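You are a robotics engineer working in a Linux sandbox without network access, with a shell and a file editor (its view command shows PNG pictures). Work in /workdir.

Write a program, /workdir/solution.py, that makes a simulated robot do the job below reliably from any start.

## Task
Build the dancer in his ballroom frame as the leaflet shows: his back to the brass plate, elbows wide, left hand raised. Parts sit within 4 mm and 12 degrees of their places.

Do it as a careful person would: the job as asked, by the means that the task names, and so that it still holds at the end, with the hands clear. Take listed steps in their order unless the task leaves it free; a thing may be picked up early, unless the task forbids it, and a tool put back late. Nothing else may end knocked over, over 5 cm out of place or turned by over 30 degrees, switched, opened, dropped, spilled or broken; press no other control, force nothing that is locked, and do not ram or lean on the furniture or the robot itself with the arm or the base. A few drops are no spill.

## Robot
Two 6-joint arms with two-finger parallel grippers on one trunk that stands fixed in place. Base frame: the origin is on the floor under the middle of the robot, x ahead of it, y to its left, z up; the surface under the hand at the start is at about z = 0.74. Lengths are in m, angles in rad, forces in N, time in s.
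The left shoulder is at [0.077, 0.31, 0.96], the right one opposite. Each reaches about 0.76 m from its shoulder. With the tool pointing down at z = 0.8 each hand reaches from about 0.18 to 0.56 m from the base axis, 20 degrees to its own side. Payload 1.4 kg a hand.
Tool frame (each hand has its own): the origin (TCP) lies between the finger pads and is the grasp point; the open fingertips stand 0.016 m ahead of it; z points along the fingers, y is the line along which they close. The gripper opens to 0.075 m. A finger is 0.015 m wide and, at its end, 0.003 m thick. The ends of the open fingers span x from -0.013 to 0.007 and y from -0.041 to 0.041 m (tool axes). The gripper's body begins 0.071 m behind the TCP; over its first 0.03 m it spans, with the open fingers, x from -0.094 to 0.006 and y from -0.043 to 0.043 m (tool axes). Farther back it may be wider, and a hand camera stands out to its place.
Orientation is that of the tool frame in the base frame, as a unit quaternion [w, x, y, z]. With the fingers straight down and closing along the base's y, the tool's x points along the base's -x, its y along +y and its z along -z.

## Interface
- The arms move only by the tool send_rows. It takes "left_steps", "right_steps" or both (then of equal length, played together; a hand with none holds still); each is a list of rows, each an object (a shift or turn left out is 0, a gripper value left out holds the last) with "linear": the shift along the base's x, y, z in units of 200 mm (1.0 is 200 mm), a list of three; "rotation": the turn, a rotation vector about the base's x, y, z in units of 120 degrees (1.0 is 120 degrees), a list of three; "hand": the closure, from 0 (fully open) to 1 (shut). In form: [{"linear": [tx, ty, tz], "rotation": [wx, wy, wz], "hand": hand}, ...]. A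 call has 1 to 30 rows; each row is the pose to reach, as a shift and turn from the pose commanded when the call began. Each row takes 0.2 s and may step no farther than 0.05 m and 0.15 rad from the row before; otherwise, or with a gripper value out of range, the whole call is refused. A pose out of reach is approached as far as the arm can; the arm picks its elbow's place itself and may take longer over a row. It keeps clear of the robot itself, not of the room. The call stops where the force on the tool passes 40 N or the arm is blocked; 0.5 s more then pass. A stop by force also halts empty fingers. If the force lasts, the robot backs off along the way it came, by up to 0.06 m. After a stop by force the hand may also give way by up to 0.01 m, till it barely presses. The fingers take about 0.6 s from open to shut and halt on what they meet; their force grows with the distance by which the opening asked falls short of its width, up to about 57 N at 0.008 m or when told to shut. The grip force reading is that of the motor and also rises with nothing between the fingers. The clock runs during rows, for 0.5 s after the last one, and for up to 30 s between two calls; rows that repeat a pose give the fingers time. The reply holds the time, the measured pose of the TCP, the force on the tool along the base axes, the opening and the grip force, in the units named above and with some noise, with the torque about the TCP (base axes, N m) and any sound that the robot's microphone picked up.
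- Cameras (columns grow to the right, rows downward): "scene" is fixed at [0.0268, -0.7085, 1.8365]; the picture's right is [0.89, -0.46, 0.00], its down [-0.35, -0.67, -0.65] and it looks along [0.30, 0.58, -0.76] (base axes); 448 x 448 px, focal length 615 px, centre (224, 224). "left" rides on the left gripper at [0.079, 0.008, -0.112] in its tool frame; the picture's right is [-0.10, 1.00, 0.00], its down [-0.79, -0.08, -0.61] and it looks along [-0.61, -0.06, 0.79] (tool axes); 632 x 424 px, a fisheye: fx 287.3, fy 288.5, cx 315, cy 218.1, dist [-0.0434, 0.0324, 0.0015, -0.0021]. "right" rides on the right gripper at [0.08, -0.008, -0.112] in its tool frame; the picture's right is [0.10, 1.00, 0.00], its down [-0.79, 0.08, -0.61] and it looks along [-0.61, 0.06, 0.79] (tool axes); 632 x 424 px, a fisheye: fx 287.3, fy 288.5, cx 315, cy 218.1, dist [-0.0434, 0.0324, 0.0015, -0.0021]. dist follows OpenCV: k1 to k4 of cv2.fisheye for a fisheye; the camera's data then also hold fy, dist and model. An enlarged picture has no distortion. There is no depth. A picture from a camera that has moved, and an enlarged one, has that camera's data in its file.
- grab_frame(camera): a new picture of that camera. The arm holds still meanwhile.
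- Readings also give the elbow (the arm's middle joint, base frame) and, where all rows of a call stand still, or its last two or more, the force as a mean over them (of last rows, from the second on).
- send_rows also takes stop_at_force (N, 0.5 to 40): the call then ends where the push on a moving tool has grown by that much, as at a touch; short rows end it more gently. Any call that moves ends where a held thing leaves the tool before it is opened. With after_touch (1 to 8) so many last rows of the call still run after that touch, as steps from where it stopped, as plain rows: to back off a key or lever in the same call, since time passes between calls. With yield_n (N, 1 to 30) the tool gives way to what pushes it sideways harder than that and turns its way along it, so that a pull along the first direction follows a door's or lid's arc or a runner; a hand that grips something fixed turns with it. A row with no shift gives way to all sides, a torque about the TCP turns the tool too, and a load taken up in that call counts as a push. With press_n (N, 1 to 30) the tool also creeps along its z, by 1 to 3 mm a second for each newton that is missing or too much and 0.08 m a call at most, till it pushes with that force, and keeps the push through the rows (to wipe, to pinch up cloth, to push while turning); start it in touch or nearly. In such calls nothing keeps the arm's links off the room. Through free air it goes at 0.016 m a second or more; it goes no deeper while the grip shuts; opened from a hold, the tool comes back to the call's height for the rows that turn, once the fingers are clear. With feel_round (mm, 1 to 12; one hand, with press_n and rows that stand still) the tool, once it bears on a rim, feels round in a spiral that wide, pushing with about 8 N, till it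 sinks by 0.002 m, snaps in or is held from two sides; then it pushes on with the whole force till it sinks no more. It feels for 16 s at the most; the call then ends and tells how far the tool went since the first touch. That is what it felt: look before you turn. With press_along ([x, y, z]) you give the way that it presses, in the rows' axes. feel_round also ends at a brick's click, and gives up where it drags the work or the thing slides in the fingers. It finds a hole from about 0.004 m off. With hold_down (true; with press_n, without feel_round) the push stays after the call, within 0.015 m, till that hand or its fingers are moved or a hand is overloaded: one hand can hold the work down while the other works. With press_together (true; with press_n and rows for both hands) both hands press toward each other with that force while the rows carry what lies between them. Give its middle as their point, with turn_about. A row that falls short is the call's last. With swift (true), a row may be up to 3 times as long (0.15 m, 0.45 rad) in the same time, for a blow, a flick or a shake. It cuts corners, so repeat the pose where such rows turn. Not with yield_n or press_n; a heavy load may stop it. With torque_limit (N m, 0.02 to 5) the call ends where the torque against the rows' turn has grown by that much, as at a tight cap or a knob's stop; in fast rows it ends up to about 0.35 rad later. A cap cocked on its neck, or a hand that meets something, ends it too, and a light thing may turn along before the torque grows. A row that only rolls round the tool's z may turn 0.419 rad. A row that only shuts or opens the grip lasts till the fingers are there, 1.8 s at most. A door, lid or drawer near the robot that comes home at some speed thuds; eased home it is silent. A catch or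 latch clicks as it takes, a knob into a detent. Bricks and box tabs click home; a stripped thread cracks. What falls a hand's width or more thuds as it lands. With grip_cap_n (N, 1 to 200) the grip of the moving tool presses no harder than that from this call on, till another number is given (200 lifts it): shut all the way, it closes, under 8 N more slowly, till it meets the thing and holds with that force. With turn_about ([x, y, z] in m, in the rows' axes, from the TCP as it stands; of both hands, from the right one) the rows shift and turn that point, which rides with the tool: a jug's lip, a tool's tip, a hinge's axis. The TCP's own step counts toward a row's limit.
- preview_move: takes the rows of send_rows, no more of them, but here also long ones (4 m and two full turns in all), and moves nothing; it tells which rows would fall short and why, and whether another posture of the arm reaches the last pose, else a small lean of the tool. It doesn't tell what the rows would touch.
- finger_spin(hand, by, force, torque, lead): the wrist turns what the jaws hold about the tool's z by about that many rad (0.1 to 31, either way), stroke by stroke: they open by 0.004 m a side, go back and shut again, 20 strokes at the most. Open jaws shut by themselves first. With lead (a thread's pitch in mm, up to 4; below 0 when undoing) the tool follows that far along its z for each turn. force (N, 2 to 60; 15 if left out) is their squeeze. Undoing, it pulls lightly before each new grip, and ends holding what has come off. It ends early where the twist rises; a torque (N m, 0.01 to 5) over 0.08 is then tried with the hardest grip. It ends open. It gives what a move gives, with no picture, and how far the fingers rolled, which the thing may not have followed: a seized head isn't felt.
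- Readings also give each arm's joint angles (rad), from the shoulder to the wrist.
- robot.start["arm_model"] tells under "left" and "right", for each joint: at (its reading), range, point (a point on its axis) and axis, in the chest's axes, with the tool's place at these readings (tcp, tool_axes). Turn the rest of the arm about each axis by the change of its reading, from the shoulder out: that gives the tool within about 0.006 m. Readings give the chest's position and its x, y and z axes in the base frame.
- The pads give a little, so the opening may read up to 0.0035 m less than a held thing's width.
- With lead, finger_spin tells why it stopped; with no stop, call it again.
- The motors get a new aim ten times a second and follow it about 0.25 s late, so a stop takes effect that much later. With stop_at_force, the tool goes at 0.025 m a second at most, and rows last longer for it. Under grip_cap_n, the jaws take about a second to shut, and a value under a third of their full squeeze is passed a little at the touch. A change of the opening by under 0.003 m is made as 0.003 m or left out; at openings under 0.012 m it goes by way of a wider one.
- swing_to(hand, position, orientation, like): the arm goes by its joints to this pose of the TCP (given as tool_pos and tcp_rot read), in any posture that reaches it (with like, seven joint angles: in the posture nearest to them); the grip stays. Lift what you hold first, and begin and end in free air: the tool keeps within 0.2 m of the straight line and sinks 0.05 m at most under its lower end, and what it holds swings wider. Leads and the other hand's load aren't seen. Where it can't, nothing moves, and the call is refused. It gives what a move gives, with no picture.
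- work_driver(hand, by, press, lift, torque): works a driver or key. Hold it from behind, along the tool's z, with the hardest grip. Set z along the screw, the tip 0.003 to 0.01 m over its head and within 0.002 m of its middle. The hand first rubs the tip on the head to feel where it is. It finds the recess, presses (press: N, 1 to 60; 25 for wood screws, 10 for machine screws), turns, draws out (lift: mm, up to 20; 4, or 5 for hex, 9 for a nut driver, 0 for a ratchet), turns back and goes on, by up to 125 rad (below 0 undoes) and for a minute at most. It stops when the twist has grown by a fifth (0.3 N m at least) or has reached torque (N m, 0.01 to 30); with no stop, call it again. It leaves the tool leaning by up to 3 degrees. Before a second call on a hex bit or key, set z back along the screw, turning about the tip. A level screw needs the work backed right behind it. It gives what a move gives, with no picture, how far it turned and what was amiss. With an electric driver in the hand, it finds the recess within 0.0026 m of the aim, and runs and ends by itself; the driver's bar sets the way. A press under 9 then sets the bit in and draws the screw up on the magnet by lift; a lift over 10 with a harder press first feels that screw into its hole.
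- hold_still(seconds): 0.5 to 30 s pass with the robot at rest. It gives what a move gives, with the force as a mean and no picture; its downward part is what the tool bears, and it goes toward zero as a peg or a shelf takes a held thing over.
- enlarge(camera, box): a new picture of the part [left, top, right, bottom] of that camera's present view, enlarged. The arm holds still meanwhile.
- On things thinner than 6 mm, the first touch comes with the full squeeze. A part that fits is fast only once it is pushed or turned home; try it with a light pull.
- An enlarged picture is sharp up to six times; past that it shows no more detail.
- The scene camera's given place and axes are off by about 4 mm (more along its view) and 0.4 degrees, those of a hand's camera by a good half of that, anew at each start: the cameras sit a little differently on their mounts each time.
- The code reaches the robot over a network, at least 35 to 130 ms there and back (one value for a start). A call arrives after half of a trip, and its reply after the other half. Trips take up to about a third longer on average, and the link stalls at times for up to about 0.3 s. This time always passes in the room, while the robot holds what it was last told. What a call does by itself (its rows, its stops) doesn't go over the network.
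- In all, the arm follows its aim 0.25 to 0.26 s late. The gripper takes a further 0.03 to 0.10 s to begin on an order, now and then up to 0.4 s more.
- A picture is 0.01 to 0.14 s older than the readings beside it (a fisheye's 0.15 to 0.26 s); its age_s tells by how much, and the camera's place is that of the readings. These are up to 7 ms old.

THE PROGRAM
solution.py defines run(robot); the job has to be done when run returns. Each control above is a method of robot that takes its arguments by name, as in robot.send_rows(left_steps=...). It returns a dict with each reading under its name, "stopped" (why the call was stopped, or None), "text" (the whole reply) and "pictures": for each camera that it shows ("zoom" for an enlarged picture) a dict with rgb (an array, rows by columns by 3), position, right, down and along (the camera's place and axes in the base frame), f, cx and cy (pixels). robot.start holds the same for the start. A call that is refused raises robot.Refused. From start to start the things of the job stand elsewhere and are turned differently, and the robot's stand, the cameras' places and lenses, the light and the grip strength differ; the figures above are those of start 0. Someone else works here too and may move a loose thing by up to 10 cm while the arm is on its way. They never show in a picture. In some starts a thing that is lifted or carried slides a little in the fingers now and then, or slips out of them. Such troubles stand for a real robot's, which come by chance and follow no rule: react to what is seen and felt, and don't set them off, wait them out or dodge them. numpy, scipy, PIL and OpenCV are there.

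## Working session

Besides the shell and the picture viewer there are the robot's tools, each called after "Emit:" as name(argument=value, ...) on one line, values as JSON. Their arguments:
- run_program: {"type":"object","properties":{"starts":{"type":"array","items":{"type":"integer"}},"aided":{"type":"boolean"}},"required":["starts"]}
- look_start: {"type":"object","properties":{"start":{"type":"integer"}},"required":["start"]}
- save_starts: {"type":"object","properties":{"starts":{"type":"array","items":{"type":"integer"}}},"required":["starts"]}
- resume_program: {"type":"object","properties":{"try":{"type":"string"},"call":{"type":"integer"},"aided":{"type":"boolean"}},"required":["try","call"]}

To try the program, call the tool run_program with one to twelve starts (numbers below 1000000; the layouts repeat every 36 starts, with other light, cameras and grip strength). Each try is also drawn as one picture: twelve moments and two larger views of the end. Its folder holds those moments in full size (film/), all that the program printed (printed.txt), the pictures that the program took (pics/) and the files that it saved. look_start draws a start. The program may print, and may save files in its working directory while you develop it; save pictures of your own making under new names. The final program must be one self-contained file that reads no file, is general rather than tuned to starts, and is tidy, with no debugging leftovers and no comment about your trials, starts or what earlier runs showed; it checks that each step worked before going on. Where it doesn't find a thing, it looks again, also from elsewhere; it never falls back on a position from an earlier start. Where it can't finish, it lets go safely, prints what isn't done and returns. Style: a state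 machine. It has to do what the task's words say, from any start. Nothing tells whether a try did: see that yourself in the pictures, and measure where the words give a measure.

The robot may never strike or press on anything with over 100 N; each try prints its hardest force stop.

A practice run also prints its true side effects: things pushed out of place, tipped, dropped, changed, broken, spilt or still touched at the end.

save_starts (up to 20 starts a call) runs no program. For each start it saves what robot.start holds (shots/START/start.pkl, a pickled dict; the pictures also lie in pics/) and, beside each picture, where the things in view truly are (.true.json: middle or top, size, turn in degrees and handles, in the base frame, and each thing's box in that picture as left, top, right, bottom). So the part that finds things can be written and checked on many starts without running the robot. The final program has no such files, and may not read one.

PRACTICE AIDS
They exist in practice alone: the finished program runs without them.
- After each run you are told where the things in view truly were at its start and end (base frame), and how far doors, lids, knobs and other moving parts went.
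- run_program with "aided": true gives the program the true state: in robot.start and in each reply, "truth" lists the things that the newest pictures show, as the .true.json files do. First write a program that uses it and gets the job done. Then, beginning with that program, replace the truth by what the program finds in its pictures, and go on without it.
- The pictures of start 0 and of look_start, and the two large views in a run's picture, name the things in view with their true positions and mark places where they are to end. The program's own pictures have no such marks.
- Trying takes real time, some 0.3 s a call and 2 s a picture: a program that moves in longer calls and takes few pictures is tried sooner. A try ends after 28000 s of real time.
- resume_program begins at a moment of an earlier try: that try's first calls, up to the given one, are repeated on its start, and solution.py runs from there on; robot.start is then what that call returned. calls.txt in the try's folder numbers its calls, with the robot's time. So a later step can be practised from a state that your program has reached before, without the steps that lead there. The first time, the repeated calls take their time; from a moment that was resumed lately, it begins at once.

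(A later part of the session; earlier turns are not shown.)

View /workdir/pics/t.png

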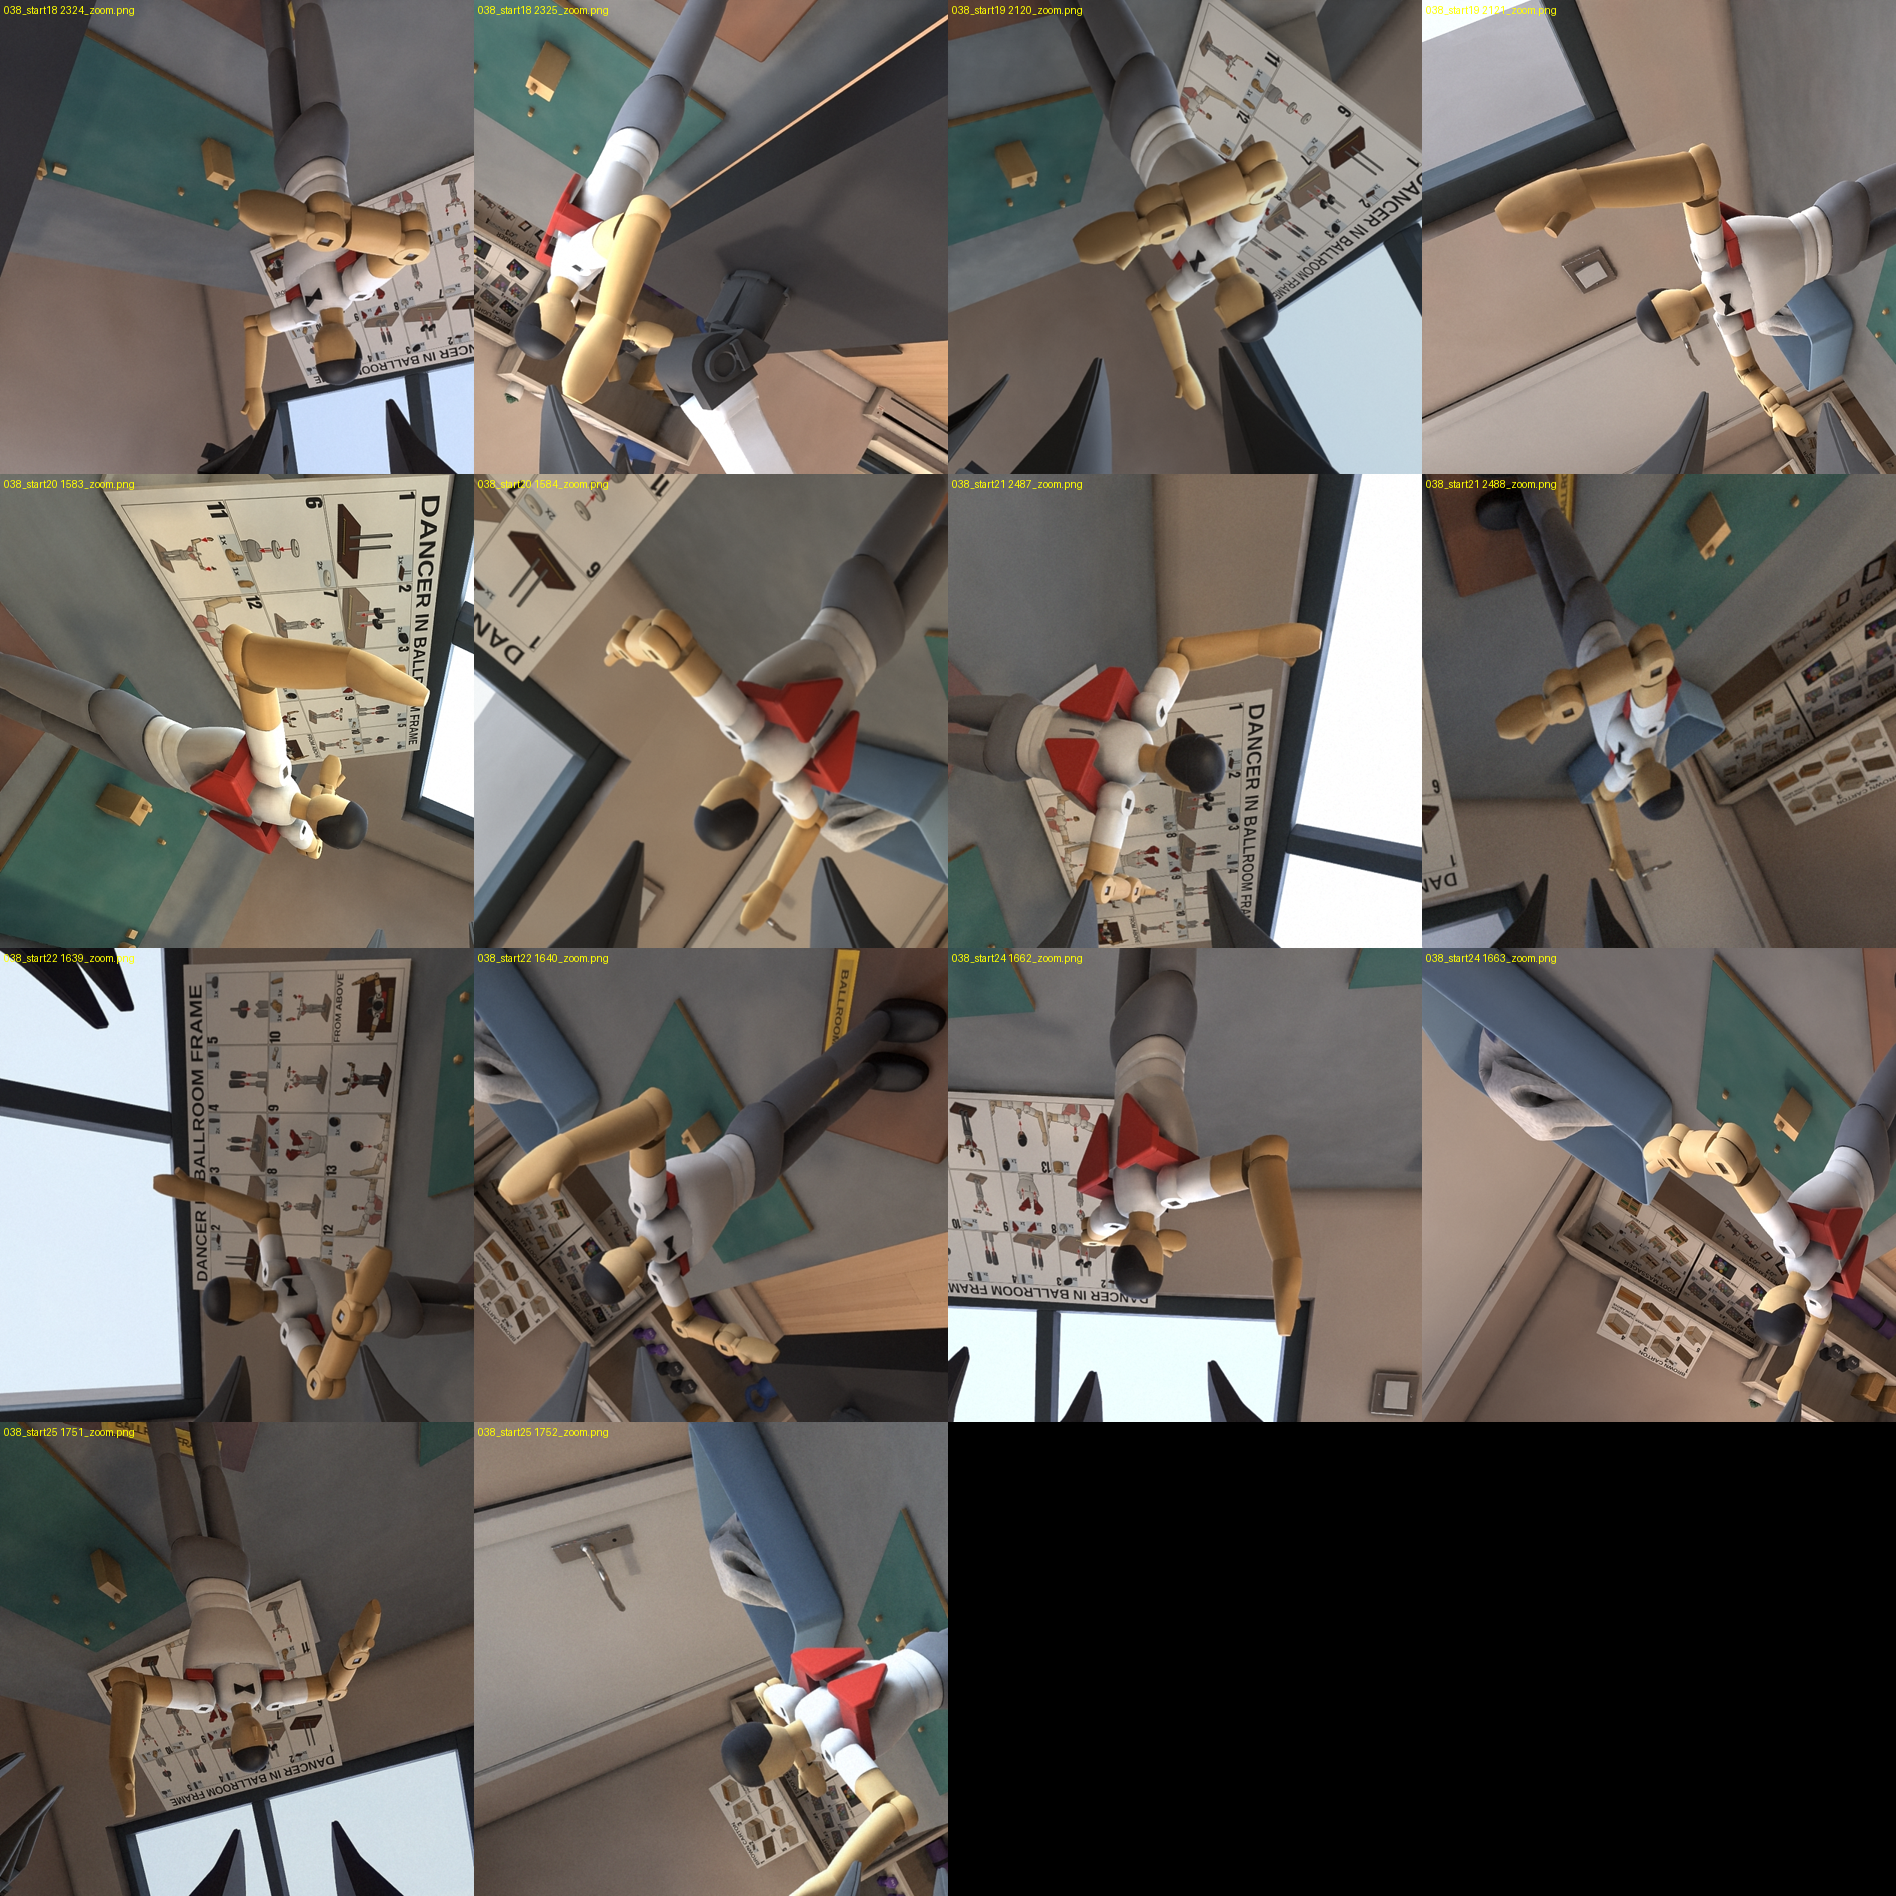

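Emit:
run_program(starts=[26,27,28,29,30,31,32,33])

```text
start 26: the program ran to its end; ended at 2642 s after 1541 calls; force stops 0; side effects: none; picture: runs/044_start26/film.png
truly, at the start (base frame, m): figure plinth middle [0.468, 0.146, 0.822], turned -158.0 degrees; toy shoe middle [0.347, 0.326, 0.753], turned 0.0 degrees; toy shoe middle [0.336, 0.017, 0.755], turned 127.0 degrees; pelvis block middle [0.55, 0.343, 0.785], turned 122.0 degrees; chest block middle [0.565, -0.009, 0.795], turned 128.0 degrees; waist ring middle [0.345, 0.501, 0.753], turned -56.0 degrees; waist ring middle [0.314, -0.057, 0.753], turned -40.0 degrees; left scapula middle [0.351, 0.267, 0.746], turned 140.0 degrees; right scapula middle [0.457, -0.018, 0.775], turned -90.0 degrees; upper arm middle [0.388, 0.392, 0.757], turned 90.0 degrees; upper arm middle [0.388, -0.027, 0.757], turned -90.0 degrees; raised forearm middle [0.319, 0.59, 0.769], turned 117.0 degrees; level forearm middle [0.43, -0.201, 0.749], turned -168.0 degrees; raised hand middle [0.404, 0.587, 0.758], turned 49.0 degrees; level hand middle [0.36, -0.179, 0.759], turned -96.0 degrees; neck ring middle [0.449, 0.416, 0.753], turned 27.0 degrees
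truly, at the end (base frame, m): figure plinth middle [0.468, 0.146, 0.822], turned -158.0 degrees; toy shoe middle [0.454, 0.134, 0.765], turned -158.0 degrees; toy shoe middle [0.485, 0.147, 0.765], turned -158.0 degrees; pelvis block middle [0.465, 0.153, 0.927], turned -158.0 degrees; chest block middle [0.465, 0.153, 0.988], turned -158.0 degrees; waist ring middle [0.465, 0.153, 0.925], turned 22.0 degrees; waist ring middle [0.465, 0.153, 0.936], turned 22.0 degrees; left scapula middle [0.483, 0.169, 0.972], turned -158.0 degrees; right scapula middle [0.44, 0.152, 0.972], turned -157.0 degrees; upper arm middle [0.521, 0.168, 1.0], turned 7.0 degrees; upper arm middle [0.414, 0.124, 1.0], turned -143.0 degrees; raised forearm middle [0.556, 0.172, 1.029], turned 7.0 degrees; level forearm middle [0.406, 0.088, 0.997], turned -53.0 degrees; raised hand middle [0.566, 0.17, 1.067], turned 5.0 degrees; level hand middle [0.43, 0.057, 0.997], turned -53.0 degrees; neck ring middle [0.465, 0.153, 1.015], turned 22.0 degrees
left shoe: seated
right shoe: seated
left shin: seated
right shin: seated
left thigh: seated
right thigh: seated
pelvis: seated
lower waist ring: the part is not where it was
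lower waist ring: seated
upper waist ring: seated
chest: seated
left scapula: seated
right scapula: seated
left upper arm: seated
right upper arm: seated
raised forearm: seated
level forearm: seated
raised hand: seated
level hand: seated
neck ring: seated
head: seated
The dancer is built.

start 27: the program ran to its end; ended at 3118 s after 1737 calls; force stops 0; side effects: none; picture: runs/044_start27/film.png
truly, at the start (base frame, m): figure plinth middle [0.403, 0.162, 0.822], turned 59.0 degrees; toy shoe middle [0.281, 0.386, 0.754], turned -99.0 degrees; toy shoe middle [0.321, -0.005, 0.755], turned -90.0 degrees; pelvis block middle [0.574, 0.437, 0.785], turned -18.0 degrees; chest block middle [0.532, -0.013, 0.795], turned -51.0 degrees; waist ring middle [0.348, 0.442, 0.753], turned 139.0 degrees; waist ring middle [0.28, -0.06, 0.752], turned 29.0 degrees; left scapula middle [0.521, 0.299, 0.746], turned -118.0 degrees; right scapula middle [0.457, -0.018, 0.775], turned -90.0 degrees; upper arm middle [0.407, 0.33, 0.756], turned -143.0 degrees; upper arm middle [0.388, -0.027, 0.757], turned -90.0 degrees; raised forearm middle [0.382, 0.534, 0.777], turned 28.0 degrees; level forearm middle [0.359, -0.19, 0.755], turned 105.0 degrees; raised hand middle [0.324, 0.537, 0.766], turned 45.0 degrees; level hand middle [0.282, -0.211, 0.751], turned 107.0 degrees; neck ring middle [0.345, 0.581, 0.745], turned -66.0 degrees
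truly, at the end (base frame, m): figure plinth middle [0.492, 0.18, 0.822], turned 61.0 degrees; toy shoe middle [0.479, 0.169, 0.765], turned 60.0 degrees; toy shoe middle [0.495, 0.197, 0.765], turned 64.0 degrees; pelvis block middle [0.498, 0.177, 0.927], turned -118.0 degrees; chest block middle [0.498, 0.177, 0.988], turned 62.0 degrees; waist ring middle [0.498, 0.177, 0.925], turned 62.0 degrees; waist ring middle [0.498, 0.177, 0.936], turned 63.0 degrees; left scapula middle [0.495, 0.152, 0.972], turned 63.0 degrees; right scapula middle [0.517, 0.193, 0.972], turned 62.0 degrees; upper arm middle [0.465, 0.129, 1.0], turned -133.0 degrees; upper arm middle [0.519, 0.231, 1.0], turned 77.0 degrees; raised forearm middle [0.441, 0.103, 1.029], turned -133.0 degrees; level forearm middle [0.502, 0.264, 0.997], turned 168.0 degrees; raised hand middle [0.432, 0.098, 1.067], turned -133.0 degrees; level hand middle [0.463, 0.273, 0.997], turned 168.0 degrees; neck ring middle [0.498, 0.177, 1.015], turned 153.0 degrees
left shoe: seated
right shoe: seated
left shin: seated
right shin: seated
left thigh: seated
right thigh: seated
pelvis: seated
lower waist ring: seated
upper waist ring: the left arm stopped short: stopped in row 3 (left hand): the held thing left the tool; the commanded pose is now the measured one
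upper waist ring: seated
chest: seated
left scapula: seated
right scapula: seated
left upper arm: seated
right upper arm: seated
raised forearm: seated
level forearm: seated
raised hand: seated
level hand: seated
neck ring: seated
head: seated
The dancer is built.

start 28: the program ran to its end; ended at 3094 s after 1682 calls; force stops 0; side effects: none; picture: runs/044_start28/film.png
truly, at the start (base frame, m): figure plinth middle [0.423, 0.158, 0.822], turned -133.0 degrees; toy shoe middle [0.532, 0.395, 0.755], turned -97.0 degrees; toy shoe middle [0.311, -0.002, 0.755], turned -89.0 degrees; pelvis block middle [0.556, 0.342, 0.785], turned 10.0 degrees; chest block middle [0.53, -0.017, 0.795], turned -89.0 degrees; waist ring middle [0.408, 0.548, 0.753], turned -158.0 degrees; waist ring middle [0.312, -0.071, 0.753], turned -89.0 degrees; left scapula middle [0.415, 0.311, 0.758], turned 117.0 degrees; right scapula middle [0.417, 0.003, 0.754], turned 157.0 degrees; upper arm middle [0.388, 0.393, 0.757], turned 90.0 degrees; upper arm middle [0.379, -0.022, 0.757], turned -89.0 degrees; raised forearm middle [0.493, 0.526, 0.777], turned -53.0 degrees; level forearm middle [0.53, -0.214, 0.749], turned -9.0 degrees; raised hand middle [0.363, 0.465, 0.766], turned -81.0 degrees; level hand middle [0.288, -0.208, 0.751], turned -140.0 degrees; neck ring middle [0.471, 0.453, 0.753], turned 102.0 degrees
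truly, at the end (base frame, m): figure plinth middle [0.423, 0.158, 0.822], turned -133.0 degrees; toy shoe middle [0.438, 0.166, 0.765], turned -133.0 degrees; toy shoe middle [0.416, 0.142, 0.765], turned -133.0 degrees; pelvis block middle [0.418, 0.163, 0.927], turned 47.0 degrees; chest block middle [0.418, 0.162, 0.988], turned -133.0 degrees; waist ring middle [0.417, 0.163, 0.925], turned 48.0 degrees; waist ring middle [0.418, 0.163, 0.936], turned -132.0 degrees; left scapula middle [0.427, 0.185, 0.972], turned -132.0 degrees; right scapula middle [0.396, 0.151, 0.972], turned -134.0 degrees; upper arm middle [0.462, 0.2, 1.0], turned 32.0 degrees; upper arm middle [0.384, 0.115, 1.0], turned -118.0 degrees; raised forearm middle [0.491, 0.219, 1.029], turned 32.0 degrees; level forearm middle [0.391, 0.079, 0.998], turned -28.0 degrees; raised hand middle [0.502, 0.221, 1.067], turned 35.0 degrees; level hand middle [0.426, 0.061, 0.998], turned -28.0 degrees; neck ring middle [0.418, 0.162, 1.015], turned -43.0 degrees
left shoe: seated
right shoe: seated
left shin: seated
right shin: seated
left thigh: seated
right thigh: seated
pelvis: the part is not to be seen in the fingers
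pelvis: the part is not to be seen in the fingers
pelvis: the part is not to be seen in the fingers
pelvis: seated
lower waist ring: seated
upper waist ring: seated
chest: seated
left scapula: seated
right scapula: seated
left upper arm: seated
right upper arm: seated
raised forearm: seated
level forearm: seated
raised hand: seated
level hand: seated
neck ring: seated
head: seated
The dancer is built.

start 29: the program ran to its end; ended at 2977 s after 1621 calls; force stops 0; side effects: none; picture: runs/044_start29/film.png
truly, at the start (base frame, m): figure plinth middle [0.456, 0.184, 0.822], turned -171.0 degrees; toy shoe middle [0.292, 0.33, 0.754], turned -32.0 degrees; toy shoe middle [0.321, -0.005, 0.755], turned -90.0 degrees; pelvis block middle [0.566, 0.403, 0.785], turned 68.0 degrees; chest block middle [0.595, -0.032, 0.791], turned -33.0 degrees; waist ring middle [0.479, 0.459, 0.753], turned -5.0 degrees; waist ring middle [0.391, -0.106, 0.753], turned -107.0 degrees; left scapula middle [0.457, 0.326, 0.75], turned -41.0 degrees; right scapula middle [0.457, -0.018, 0.775], turned -90.0 degrees; upper arm middle [0.377, 0.293, 0.749], turned 10.0 degrees; upper arm middle [0.395, 0.017, 0.757], turned 70.0 degrees; raised forearm middle [0.431, 0.551, 0.769], turned -85.0 degrees; level forearm middle [0.6, -0.163, 0.749], turned -110.0 degrees; raised hand middle [0.484, 0.53, 0.766], turned -96.0 degrees; level hand middle [0.306, -0.221, 0.751], turned 118.0 degrees; neck ring middle [0.375, 0.51, 0.753], turned 138.0 degrees
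truly, at the end (base frame, m): figure plinth middle [0.456, 0.184, 0.822], turned -171.0 degrees; toy shoe middle [0.473, 0.181, 0.765], turned -171.0 degrees; toy shoe middle [0.441, 0.176, 0.765], turned -171.0 degrees; pelvis block middle [0.455, 0.192, 0.927], turned 9.0 degrees; chest block middle [0.455, 0.192, 0.988], turned -171.0 degrees; waist ring middle [0.455, 0.192, 0.925], turned -171.0 degrees; waist ring middle [0.455, 0.192, 0.936], turned 9.0 degrees; left scapula middle [0.477, 0.204, 0.972], turned -171.0 degrees; right scapula middle [0.43, 0.196, 0.972], turned -171.0 degrees; upper arm middle [0.399, 0.175, 1.0], turned -156.0 degrees; upper arm middle [0.513, 0.194, 1.0], turned -6.0 degrees; raised forearm middle [0.547, 0.19, 1.029], turned -8.0 degrees; level forearm middle [0.383, 0.142, 0.998], turned -66.0 degrees; raised hand middle [0.555, 0.186, 1.067], turned -8.0 degrees; level hand middle [0.399, 0.106, 0.998], turned -66.0 degrees; neck ring middle [0.455, 0.191, 1.015], turned 99.0 degrees
left shoe: seated
right shoe: seated
left shin: seated
right shin: seated
left thigh: seated
right thigh: seated
pelvis: seated
lower waist ring: seated
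upper waist ring: seated
chest: seated
left scapula: seated
right scapula: seated
left upper arm: seated
right upper arm: seated
raised forearm: seated
level forearm: seated
raised hand: seated
level hand: seated
neck ring: seated
head: seated
The dancer is built.

start 30: the program ran to its end; ended at 2740 s after 1555 calls; force stops 0; side effects: none; picture: runs/044_start30/film.png
truly, at the start (base frame, m): figure plinth middle [0.485, 0.182, 0.822], turned 97.0 degrees; toy shoe middle [0.381, 0.35, 0.755], turned 159.0 degrees; toy shoe middle [0.371, -0.005, 0.755], turned -90.0 degrees; pelvis block middle [0.59, 0.38, 0.785], turned -90.0 degrees; chest block middle [0.59, -0.025, 0.795], turned -90.0 degrees; waist ring middle [0.41, 0.442, 0.753], turned 65.0 degrees; waist ring middle [0.442, -0.166, 0.753], turned 137.0 degrees; left scapula middle [0.505, 0.342, 0.75], turned -29.0 degrees; right scapula middle [0.483, 0.005, 0.754], turned -175.0 degrees; upper arm middle [0.473, 0.403, 0.757], turned 112.0 degrees; upper arm middle [0.438, -0.027, 0.757], turned -90.0 degrees; raised forearm middle [0.552, 0.507, 0.777], turned 83.0 degrees; level forearm middle [0.648, -0.091, 0.749], turned 87.0 degrees; raised hand middle [0.377, 0.582, 0.758], turned -178.0 degrees; level hand middle [0.341, -0.079, 0.759], turned 109.0 degrees; neck ring middle [0.427, 0.573, 0.745], turned 19.0 degrees
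truly, at the end (base frame, m): figure plinth middle [0.486, 0.182, 0.822], turned 97.0 degrees; toy shoe middle [0.483, 0.165, 0.765], turned 97.0 degrees; toy shoe middle [0.478, 0.198, 0.765], turned 97.0 degrees; pelvis block middle [0.493, 0.183, 0.927], turned -83.0 degrees; chest block middle [0.493, 0.183, 0.988], turned 97.0 degrees; waist ring middle [0.493, 0.183, 0.925], turned 97.0 degrees; waist ring middle [0.493, 0.183, 0.936], turned 97.0 degrees; left scapula middle [0.504, 0.16, 0.972], turned 96.0 degrees; right scapula middle [0.499, 0.207, 0.972], turned 96.0 degrees; upper arm middle [0.479, 0.239, 1.0], turned 112.0 degrees; upper arm middle [0.493, 0.125, 1.0], turned -98.0 degrees; raised forearm middle [0.487, 0.091, 1.029], turned -101.0 degrees; level forearm middle [0.447, 0.257, 0.998], turned -158.0 degrees; raised hand middle [0.483, 0.083, 1.067], turned -101.0 degrees; level hand middle [0.41, 0.243, 0.998], turned -158.0 degrees; neck ring middle [0.493, 0.183, 1.015], turned -83.0 degrees
left shoe: seated
right shoe: seated
left shin: seated
right shin: seated
left thigh: seated
right thigh: seated
pelvis: seated
lower waist ring: seated
upper waist ring: seated
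chest: seated
left scapula: seated
right scapula: seated
left upper arm: seated
right upper arm: seated
raised forearm: seated
level forearm: seated
raised hand: seated
level hand: seated
neck ring: seated
head: seated
The dancer is built.

start 31: the program ran to its end; ended at 2743 s after 1507 calls; force stops 0; side effects: none; picture: runs/044_start31/film.png
truly, at the start (base frame, m): figure plinth middle [0.345, 0.15, 0.822], turned -12.0 degrees; toy shoe middle [0.236, 0.43, 0.755], turned -108.0 degrees; toy shoe middle [0.239, 0.018, 0.755], turned 177.0 degrees; pelvis block middle [0.49, 0.38, 0.785], turned -90.0 degrees; chest block middle [0.524, -0.009, 0.795], turned -174.0 degrees; waist ring middle [0.265, 0.491, 0.753], turned 4.0 degrees; waist ring middle [0.297, -0.216, 0.745], turned -120.0 degrees; left scapula middle [0.397, 0.354, 0.754], turned -22.0 degrees; right scapula middle [0.407, -0.018, 0.775], turned -90.0 degrees; upper arm middle [0.304, 0.319, 0.749], turned 175.0 degrees; upper arm middle [0.338, -0.027, 0.757], turned -90.0 degrees; raised forearm middle [0.404, 0.564, 0.769], turned -24.0 degrees; level forearm middle [0.363, -0.191, 0.756], turned -75.0 degrees; raised hand middle [0.337, 0.585, 0.758], turned -34.0 degrees; level hand middle [0.418, -0.232, 0.751], turned 98.0 degrees; neck ring middle [0.349, 0.534, 0.753], turned -60.0 degrees
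truly, at the end (base frame, m): figure plinth middle [0.345, 0.15, 0.822], turned -12.0 degrees; toy shoe middle [0.33, 0.158, 0.765], turned -12.0 degrees; toy shoe middle [0.362, 0.152, 0.765], turned -12.0 degrees; pelvis block middle [0.343, 0.143, 0.927], turned 168.0 degrees; chest block middle [0.343, 0.143, 0.988], turned -12.0 degrees; waist ring middle [0.344, 0.143, 0.925], turned -12.0 degrees; waist ring middle [0.343, 0.142, 0.936], turned 168.0 degrees; left scapula middle [0.319, 0.14, 0.972], turned -12.0 degrees; right scapula middle [0.365, 0.129, 0.972], turned -13.0 degrees; upper arm middle [0.289, 0.162, 1.0], turned 153.0 degrees; upper arm middle [0.401, 0.137, 1.0], turned 3.0 degrees; raised forearm middle [0.258, 0.178, 1.029], turned 153.0 degrees; level forearm middle [0.429, 0.162, 0.998], turned 93.0 degrees; raised hand middle [0.25, 0.186, 1.067], turned 152.0 degrees; level hand middle [0.427, 0.202, 0.998], turned 93.0 degrees; neck ring middle [0.343, 0.143, 1.015], turned -102.0 degrees
left shoe: seated
right shoe: seated
left shin: seated
right shin: seated
left thigh: seated
right thigh: seated
pelvis: seated
lower waist ring: seated
upper waist ring: seated
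chest: seated
left scapula: seated
right scapula: seated
left upper arm: seated
right upper arm: seated
raised forearm: seated
level forearm: seated
raised hand: seated
level hand: the left arm stopped short: out of reach, or held back
level hand: seated
neck ring: seated
head: seated
The dancer is built.

start 32: the program ran to its end; ended at 1117 s after 701 calls; force stops 0; side effects: none; picture: runs/044_start32/film.png
truly, at the start (base frame, m): figure plinth middle [0.453, 0.184, 0.822], turned -94.0 degrees; toy shoe middle [0.369, 0.362, 0.755], turned 69.0 degrees; toy shoe middle [0.332, 0.017, 0.754], turned -96.0 degrees; pelvis block middle [0.618, 0.408, 0.785], turned -162.0 degrees; chest block middle [0.621, -0.038, 0.795], turned 83.0 degrees; waist ring middle [0.557, 0.588, 0.745], turned -169.0 degrees; waist ring middle [0.379, -0.217, 0.745], turned 54.0 degrees; left scapula middle [0.58, 0.277, 0.746], turned -117.0 degrees; right scapula middle [0.507, -0.018, 0.775], turned -90.0 degrees; upper arm middle [0.438, 0.392, 0.757], turned 90.0 degrees; upper arm middle [0.332, -0.027, 0.757], turned 1.0 degrees; raised forearm middle [0.447, 0.513, 0.777], turned -115.0 degrees; level forearm middle [0.484, -0.2, 0.749], turned -51.0 degrees; raised hand middle [0.497, 0.438, 0.766], turned -69.0 degrees; level hand middle [0.476, -0.112, 0.759], turned 37.0 degrees; neck ring middle [0.399, 0.536, 0.753], turned -135.0 degrees
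truly, at the end (base frame, m): figure plinth middle [0.452, 0.185, 0.822], turned -95.0 degrees; toy shoe middle [0.459, 0.201, 0.765], turned -95.0 degrees; toy shoe middle [0.456, 0.169, 0.765], turned -93.0 degrees; pelvis block middle [0.618, 0.408, 0.785], turned -162.0 degrees; chest block middle [0.621, -0.038, 0.795], turned 83.0 degrees; waist ring middle [0.557, 0.588, 0.745], turned -169.0 degrees; waist ring middle [0.379, -0.217, 0.745], turned 54.0 degrees; left scapula middle [0.58, 0.277, 0.746], turned -117.0 degrees; right scapula middle [0.507, -0.018, 0.775], turned -90.0 degrees; upper arm middle [0.438, 0.393, 0.757], turned 90.0 degrees; upper arm middle [0.332, -0.027, 0.757], turned 1.0 degrees; raised forearm middle [0.447, 0.513, 0.777], turned -115.0 degrees; level forearm middle [0.484, -0.2, 0.749], turned -51.0 degrees; raised hand middle [0.497, 0.438, 0.766], turned -69.0 degrees; level hand middle [0.476, -0.112, 0.759], turned 37.0 degrees; neck ring middle [0.399, 0.536, 0.753], turned -135.0 degrees
left shoe: seated
right shoe: seated
left shin: seated
right shin: seated
left thigh: the right arm refused a move: row 2 steps farther than a row can; nothing moved
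left thigh: the right arm refused a move: row 2 steps farther than a row can; nothing moved
left thigh: the right arm refused a move: row 2 steps farther than a row can; nothing moved
left thigh: the right arm refused a move: row 2 steps farther than a row can; nothing moved
left thigh: the right arm refused a move: row 2 steps farther than a row can; nothing moved
left thigh: the right arm refused a move: row 2 steps farther than a row can; nothing moved
left thigh: the right arm refused a move: row 2 steps farther than a row can; nothing moved
left thigh: the right arm refused a move: row 2 steps farther than a row can; nothing moved
left thigh: the right arm refused a move: row 2 steps farther than a row can; nothing moved
left thigh: the right arm refused a move: row 2 steps farther than a row can; nothing moved
left thigh: the right arm refused a move: row 2 steps farther than a row can; nothing moved
left thigh: the right arm refused a move: row 2 steps farther than a row can; nothing moved
left thigh: the right arm refused a move: row 2 steps farther than a row can; nothing moved
left thigh: the right arm refused a move: row 2 steps farther than a row can; nothing moved
left thigh: the right arm refused a move: row 2 steps farther than a row can; nothing moved
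left thigh: the right arm refused a move: row 2 steps farther than a row can; nothing moved
Not done: left thigh, right thigh, pelvis, lower waist ring, upper waist ring, chest, left scapula, right scapula, left upper arm, right upper arm, raised forearm, level forearm, raised hand, level hand, neck ring, head

start 33: the program ran to its end; ended at 2744 s after 1547 calls; force stops 0; side effects: none; picture: runs/044_start33/film.png
truly, at the start (base frame, m): figure plinth middle [0.446, 0.164, 0.822], turned -125.0 degrees; toy shoe middle [0.371, 0.37, 0.755], turned -90.0 degrees; toy shoe middle [0.386, 0.002, 0.755], turned -142.0 degrees; pelvis block middle [0.589, 0.351, 0.785], turned 57.0 degrees; chest block middle [0.616, -0.033, 0.795], turned 22.0 degrees; waist ring middle [0.437, 0.591, 0.745], turned -3.0 degrees; waist ring middle [0.319, -0.198, 0.745], turned -57.0 degrees; left scapula middle [0.507, 0.378, 0.775], turned -90.0 degrees; right scapula middle [0.507, -0.018, 0.775], turned -90.0 degrees; upper arm middle [0.501, 0.311, 0.749], turned -11.0 degrees; upper arm middle [0.438, -0.027, 0.757], turned -90.0 degrees; raised forearm middle [0.484, 0.514, 0.777], turned 52.0 degrees; level forearm middle [0.519, -0.213, 0.749], turned -174.0 degrees; raised hand middle [0.492, 0.427, 0.766], turned 80.0 degrees; level hand middle [0.443, -0.097, 0.759], turned 1.0 degrees; neck ring middle [0.381, 0.585, 0.745], turned -143.0 degrees
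truly, at the end (base frame, m): figure plinth middle [0.446, 0.164, 0.822], turned -125.0 degrees; toy shoe middle [0.441, 0.148, 0.765], turned -125.0 degrees; toy shoe middle [0.459, 0.174, 0.765], turned -126.0 degrees; pelvis block middle [0.439, 0.168, 0.927], turned 55.0 degrees; chest block middle [0.439, 0.168, 0.988], turned -126.0 degrees; waist ring middle [0.439, 0.169, 0.925], turned -125.0 degrees; waist ring middle [0.44, 0.169, 0.936], turned 55.0 degrees; left scapula middle [0.447, 0.192, 0.972], turned -127.0 degrees; right scapula middle [0.419, 0.154, 0.972], turned -126.0 degrees; upper arm middle [0.479, 0.211, 1.0], turned 39.0 degrees; upper arm middle [0.411, 0.118, 1.0], turned -111.0 degrees; raised forearm middle [0.506, 0.233, 1.029], turned 39.0 degrees; level forearm middle [0.423, 0.082, 0.998], turned -21.0 degrees; raised hand middle [0.516, 0.236, 1.067], turned 38.0 degrees; level hand middle [0.46, 0.068, 0.998], turned -21.0 degrees; neck ring middle [0.44, 0.168, 1.015], turned 54.0 degrees
left shoe: no free way for the left arm
left shoe: seated
right shoe: seated
left shin: seated
right shin: seated
left thigh: seated
right thigh: seated
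pelvis: seated
lower waist ring: seated
upper waist ring: seated
chest: seated
left scapula: seated
right scapula: seated
left upper arm: seated
right upper arm: seated
raised forearm: seated
level forearm: seated
raised hand: seated
level hand: seated
neck ring: seated
head: seated
The dancer is built.
```

```bash
cd /workdir; wc -l dev/*.py; ls runs | tail -20
```

```text
   167 dev/a_geom.py
   241 dev/b_shape.py
    25 dev/build.py
   312 dev/c_vision.py
   131 dev/d_parts.py
    60 dev/dbg.py
    41 dev/drive.py
    13 dev/e1.py
   162 dev/e_belief.py
     6 dev/ed.py
    77 dev/ex.py
   107 dev/f_space.py
    35 dev/fp.py
   174 dev/g_arm.py
   295 dev/h_room.py
   216 dev/i_match.py
   406 dev/j_find.py
   438 dev/k_plan.py
    33 dev/kin0.py
   566 dev/l_job.py
    26 dev/m_arm.py
    15 dev/m_body.py
    19 dev/m_chest.py
    29 dev/m_grip.py
    13 dev/m_pelvis.py
    30 dev/m_rest.py
    19 dev/m_rest2.py
    27 dev/m_room.py
    16 dev/m_scap.py
     8 dev/m_shoe.py
    17 dev/mod.py
    23 dev/nr.py
   118 dev/p1.py
    15 dev/pc.py
    10 dev/rv.py
    23 dev/s1.py
     8 dev/s2.py
    51 dev/sfit.py
    11 dev/sheet.py
     5 dev/show.py
    25 dev/sm.py
     6 dev/stub_full.py
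    22 dev/sv.py
    19 dev/t1.py
    16 dev/t10.py
    17 dev/t11.py
    13 dev/t12.py
    23 dev/t13.py
     8 dev/t14.py
    35 dev/t15.py
     5 dev/t16.py
    21 dev/t17.py
    23 dev/t18.py
    17 dev/t19.py
    21 dev/t2.py
    18 dev/t20.py
    39 dev/t21.py
    25 dev/t22.py
    13 dev/t23.py
     8 dev/t24.py
    75 dev/t25.py
    19 dev/t26.py
    77 dev/t27.py
    11 dev/t3.py
     9 dev/t4.py
    49 dev/t5.py
     9 dev/t6.py
     7 dev/t7.py
     9 dev/t8.py
    31 dev/t9.py
    15 dev/tab.py
    13 dev/u1.py
    36 dev/viz.py
     7 dev/vs.py
  4729 total
038_start20
038_start21
038_start22
038_start23
038_start24
038_start25
039_start18
040_start18
040_start23
041_start23
042_start0
043_start0
044_start26
044_start27
044_start28
044_start29
044_start30
044_start31
044_start32
044_start33
```

```bash
cd /workdir; cat dev/g_arm.py
```

```text
from f_space import *


# ---------------------------------------------------------------- one arm

LIGHT_GRIP, FULL_GRIP = 6, 200    # N


class Setback(Exception):
    """A step didn't work. The job then looks again and plans anew."""


def tool_reading(reply, side):
    w, x, y, z = reply[side + '_tcp_rot']
    return pose(Rotation.from_quat([x, y, z, w]).as_matrix(), reply[side + '_tool_pos'])


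class Arm:
    """Moves one arm, and keeps its readings, its camera and what it holds."""
    ROCKING, STIFFNESS = np.array([11, 78, -28, 18, -16, 13]) * 1e-3, np.array([80, 80, 80, 10, 10, 10])    # rad, N m / rad

    def __init__(self, robot, side, belief):
        self.robot, self.side, self.belief = robot, side, belief
        self.hand, self.mount = Hand(side), Estimate(np.eye(4))
        belief.restart(self.hand, np.diag(Hand.SPREAD ** 2))
        belief.restart(self.mount, np.diag(np.repeat([2 * MM, 0.004], 3) ** 2))
        self.fingers = [Thing('finger', FINGERS[s], np.eye(4), self.hand) for s in (1, -1)]
        self.held, self.other, self.shaken, self.sag = None, None, False, np.zeros(3)
        self.note(robot.start)
        self.aim = self.read
        self.grey = np.array([4.8, 0.04, -0.04], np.float32)    # the table's colour in this camera
        self.lens = Picture(robot.start['pictures'][side])
        self.camera = inverse(self.read) @ self.lens.read

    @property
    def tool(self):
        return self.hand.T

    def outline(self, tool):
        """The shapes, with their poses, that cover the arm and its hand in a tool pose."""
        centres = ball_centres(self.side, solve_joints(self.side, tool))
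        return hand_outline(tool, self.opening) + [(RAILS, tool)] + list(zip(BALL_SHAPES, pose(position=centres)))

    def note(self, reply):
        self.opening = reply[self.side + '_opening']
        for s, finger in zip((1, -1), self.fingers):
            finger.T = jaw(s, self.opening)
        self.read = tool_reading(reply, self.side)
        self.belief.moved(self.hand, solve_joints(self.side, self.read))

    def send(self, aims, opening=None, **options):
        """Plays commanded poses, one a row."""
        for part in np.split(aims, range(30, len(aims), 30)):
            turns = turn_vector(part[:, :3, :3] @ self.aim[:3, :3].T) / (120 * DEG)
            shifts = (part[:, :3, 3] - self.aim[:3, 3]) / 0.2
            grip = {} if opening is None else {'hand': float(np.clip(1 - opening / WIDEST, 0, 1))}
            rows = [dict(linear=shift.tolist(), rotation=rotation.tolist(), **grip) for shift, rotation in zip(shifts, turns)]
            try:
                reply = self.robot.send_rows(**{self.side + '_steps': rows}, **options)
            except self.robot.Refused as refusal:
                raise Setback(f'the {self.side} arm refused a move: {refusal}')
            self.note(reply)
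            self.other.note(reply)
            self.aim, self.shaken = part[-1], True
            if reply['stopped'] or 'out of reach' in reply['text'] or gap(self.aim, self.read)[0] > 0.03:
                self.stay(reply)
                raise Setback(f'the {self.side} arm stopped short: {reply["stopped"] or "out of reach, or held back"}')

    def stay(self, reply):
        """Makes the pose that the arm has got to its commanded one. A stop does that by itself, and for both arms."""
        self.aim = self.read
        if reply['stopped']:
            self.other.aim = self.other.read
        else:
            with contextlib.suppress(self.robot.Refused):
                self.note(self.robot.swing_to(hand=self.side, position=reply[self.side + '_tool_pos'],
                                              orientation=reply[self.side + '_tcp_rot'], like=reply[self.side + '_joint angles']))

    def rows_to(self, start, end, pace):
        """Poses along a straight line of the joints, which begins and ends gently."""
        fine = forward(self.side, np.linspace(start, end, 30))
        shifts, turns = gap(fine[1:], fine[:-1])
        rows = np.append(0, np.cumsum(np.maximum(shifts / 0.045, turns / 0.14) / pace + 1e-9))
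        count = int(rows[-1]) + (3 if rows[-1] > 0.8 else 1)
        k = np.arange(count) + 0.5
        steps = np.minimum(np.minimum(k, count - k) / 2, 1)
        share = np.interp(np.cumsum(steps) / steps.sum() * rows[-1], rows, np.linspace(0, 1, 30))
        return forward(self.side, start + share[:, None] * (end - start))

    def follow(self, route, pace=1.0, opening=None):
        """Goes through joint readings."""
        route = [solve_joints(self.side, self.aim)] + list(route)
        self.sag *= 0.3
        self.send(np.concatenate([self.rows_to(a, b, pace) for a, b in zip(route, route[1:])]), opening)

    def rock(self, goal, pace, fade, lean=0):
        """Goes straight to a true pose, at a pace per row. The joints are rocked meanwhile by about what their friction
        takes, so that they follow closely and give way softly. lean: what is added to the joints' aims."""
        shift, angle = gap(self.tool, goal)
        count = int(max(shift, 0.12 * angle) / pace) + 1
        rows = np.arange(count + len(fade))
        path = self.hand.joints(shifted(between(self.tool, goal, np.minimum((rows + 1) / count, 1)), self.sag))
        rocking = np.append(np.ones(count), fade) * (-1) ** rows[::-1] * (rows % 30 < 29)
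        sizes = self.ROCKING * [1, max(self.hand.loads(path[-1])[1], 0.24), 1, 1, 1, 1]
        self.send(forward(self.side, path + lean + rocking[:, None] * sizes))
        open('glides.txt','a').write(repr((self.side,len(fade),count,*[np.round(v,4).tolist() for v in (self.hand.q,solve_joints(self.side,self.aim)-self.hand.q,self.tool[:3,3]-goal[:3,3],turn_vector(self.tool[:3,:3]@goal[:3,:3].T),self.sag,self.robot.last[self.side+'_ft_force'],self.robot.last[self.side+'_ft_torque'])]))+'\n') #DBG

    def glide(self, goal, pace=6 * MM, free=True):
        """Goes straight to a true pose. In free air, what is left of the way tells how the arm sags."""
        self.rock(goal, pace, [1, *np.linspace(1, 0.3, 10), 0])
        if free:
            self.sag = np.clip(self.sag + 0.4 * (goal - self.tool)[:3, 3].clip(-2 * MM, 2 * MM), -3.5 * MM, 3.5 * MM)

    def press_down(self, goal, force, farthest):
        """Goes to a true pose while the held part presses straight down with a force; unless something stops it,
        that takes it 5 mm to the farthest distance lower."""
        levers = jacobian(self.side, self.hand.q, self.held.pose[:3, 3])[2]
        give = levers / self.STIFFNESS
        self.rock(goal, 1.5 * MM, [1, 1, 1, 0.6, 0], -give * np.clip(force, *np.array([5 * MM, farthest]) / (levers @ give)))

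    def home_in(self, goal, tolerance, pace=6 * MM):
        """Glides through free air till the tool is that near to a pose."""
        for _ in range(4):
            shift, angle = gap(self.tool, goal)
            if max(shift, 0.08 * angle) < tolerance:
                break
            self.glide(goal, pace)

    def grip(self, opening, force=FULL_GRIP):
        """Moves the fingers. A part that slips from the other hand cuts the call short; empty fingers then go on."""
        try:
            self.send(self.aim[None], opening, grip_cap_n=force)
        except Setback:
            if self.held:
                raise
            self.send(self.aim[None], opening, grip_cap_n=force)

    def picture(self, data):
        picture = Picture(data)
        picture.chain = [self.hand, Node(self.camera), self.mount, Node(np.eye(4), [0.4 * MM, 0.002])]
        picture.blockers = [(finger.shape, finger.chain) for finger in self.fingers] + [(RAILS, [self.hand])]
        picture.grey = self.grey
        return picture

    def faces(self, point):
        seen = apply(inverse(self.tool @ self.camera), point)
        return bool(seen[2] > 0.6 * np.linalg.norm(seen) and self.lens.contains(self.lens.pixels(seen), 25))

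    def settle(self):
        """Waits till the camera, whose pictures come late, has been at rest."""
        if self.shaken or self.other.shaken:
            reply = self.robot.hold_still(seconds=0.5)
            for arm in (self, self.other):
                arm.note(reply)
                arm.shaken = False

    def frame(self):
        self.settle()
        return self.picture(self.robot.grab_frame(camera=self.side)['pictures'][self.side])

    def zoom(self, point, width):
        """An enlarged picture that spans the width around a point of the room."""
        seen = apply(inverse(self.tool @ self.camera @ self.mount.T), point)
        rim = seen + ring(oval(width / 2, width / 2), 0) @ frame(seen, EX).T
        wanted = rim[:, :2] / rim[:, 2:].clip(0.2 * np.linalg.norm(seen))
        middle = self.lens.pixels(np.append((wanted.min(0) + wanted.max(0)) / 2, 1))
        for half in range(30, 200, 2):
            corners = np.clip(middle + square(half), 0, self.lens.size).astype(int)
            rays = self.lens.rays(corners)
            if np.ptp(rays[:, :2] / rays[:, 2:], axis=0).max() > np.ptp(wanted, axis=0).max() and np.ptp(corners, axis=0).min() > 30:
                break
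        self.settle()
        reply = self.robot.enlarge(camera=self.side, box=corners[2].tolist() + corners[0].tolist())
        return self.picture(reply['pictures']['zoom'])
```

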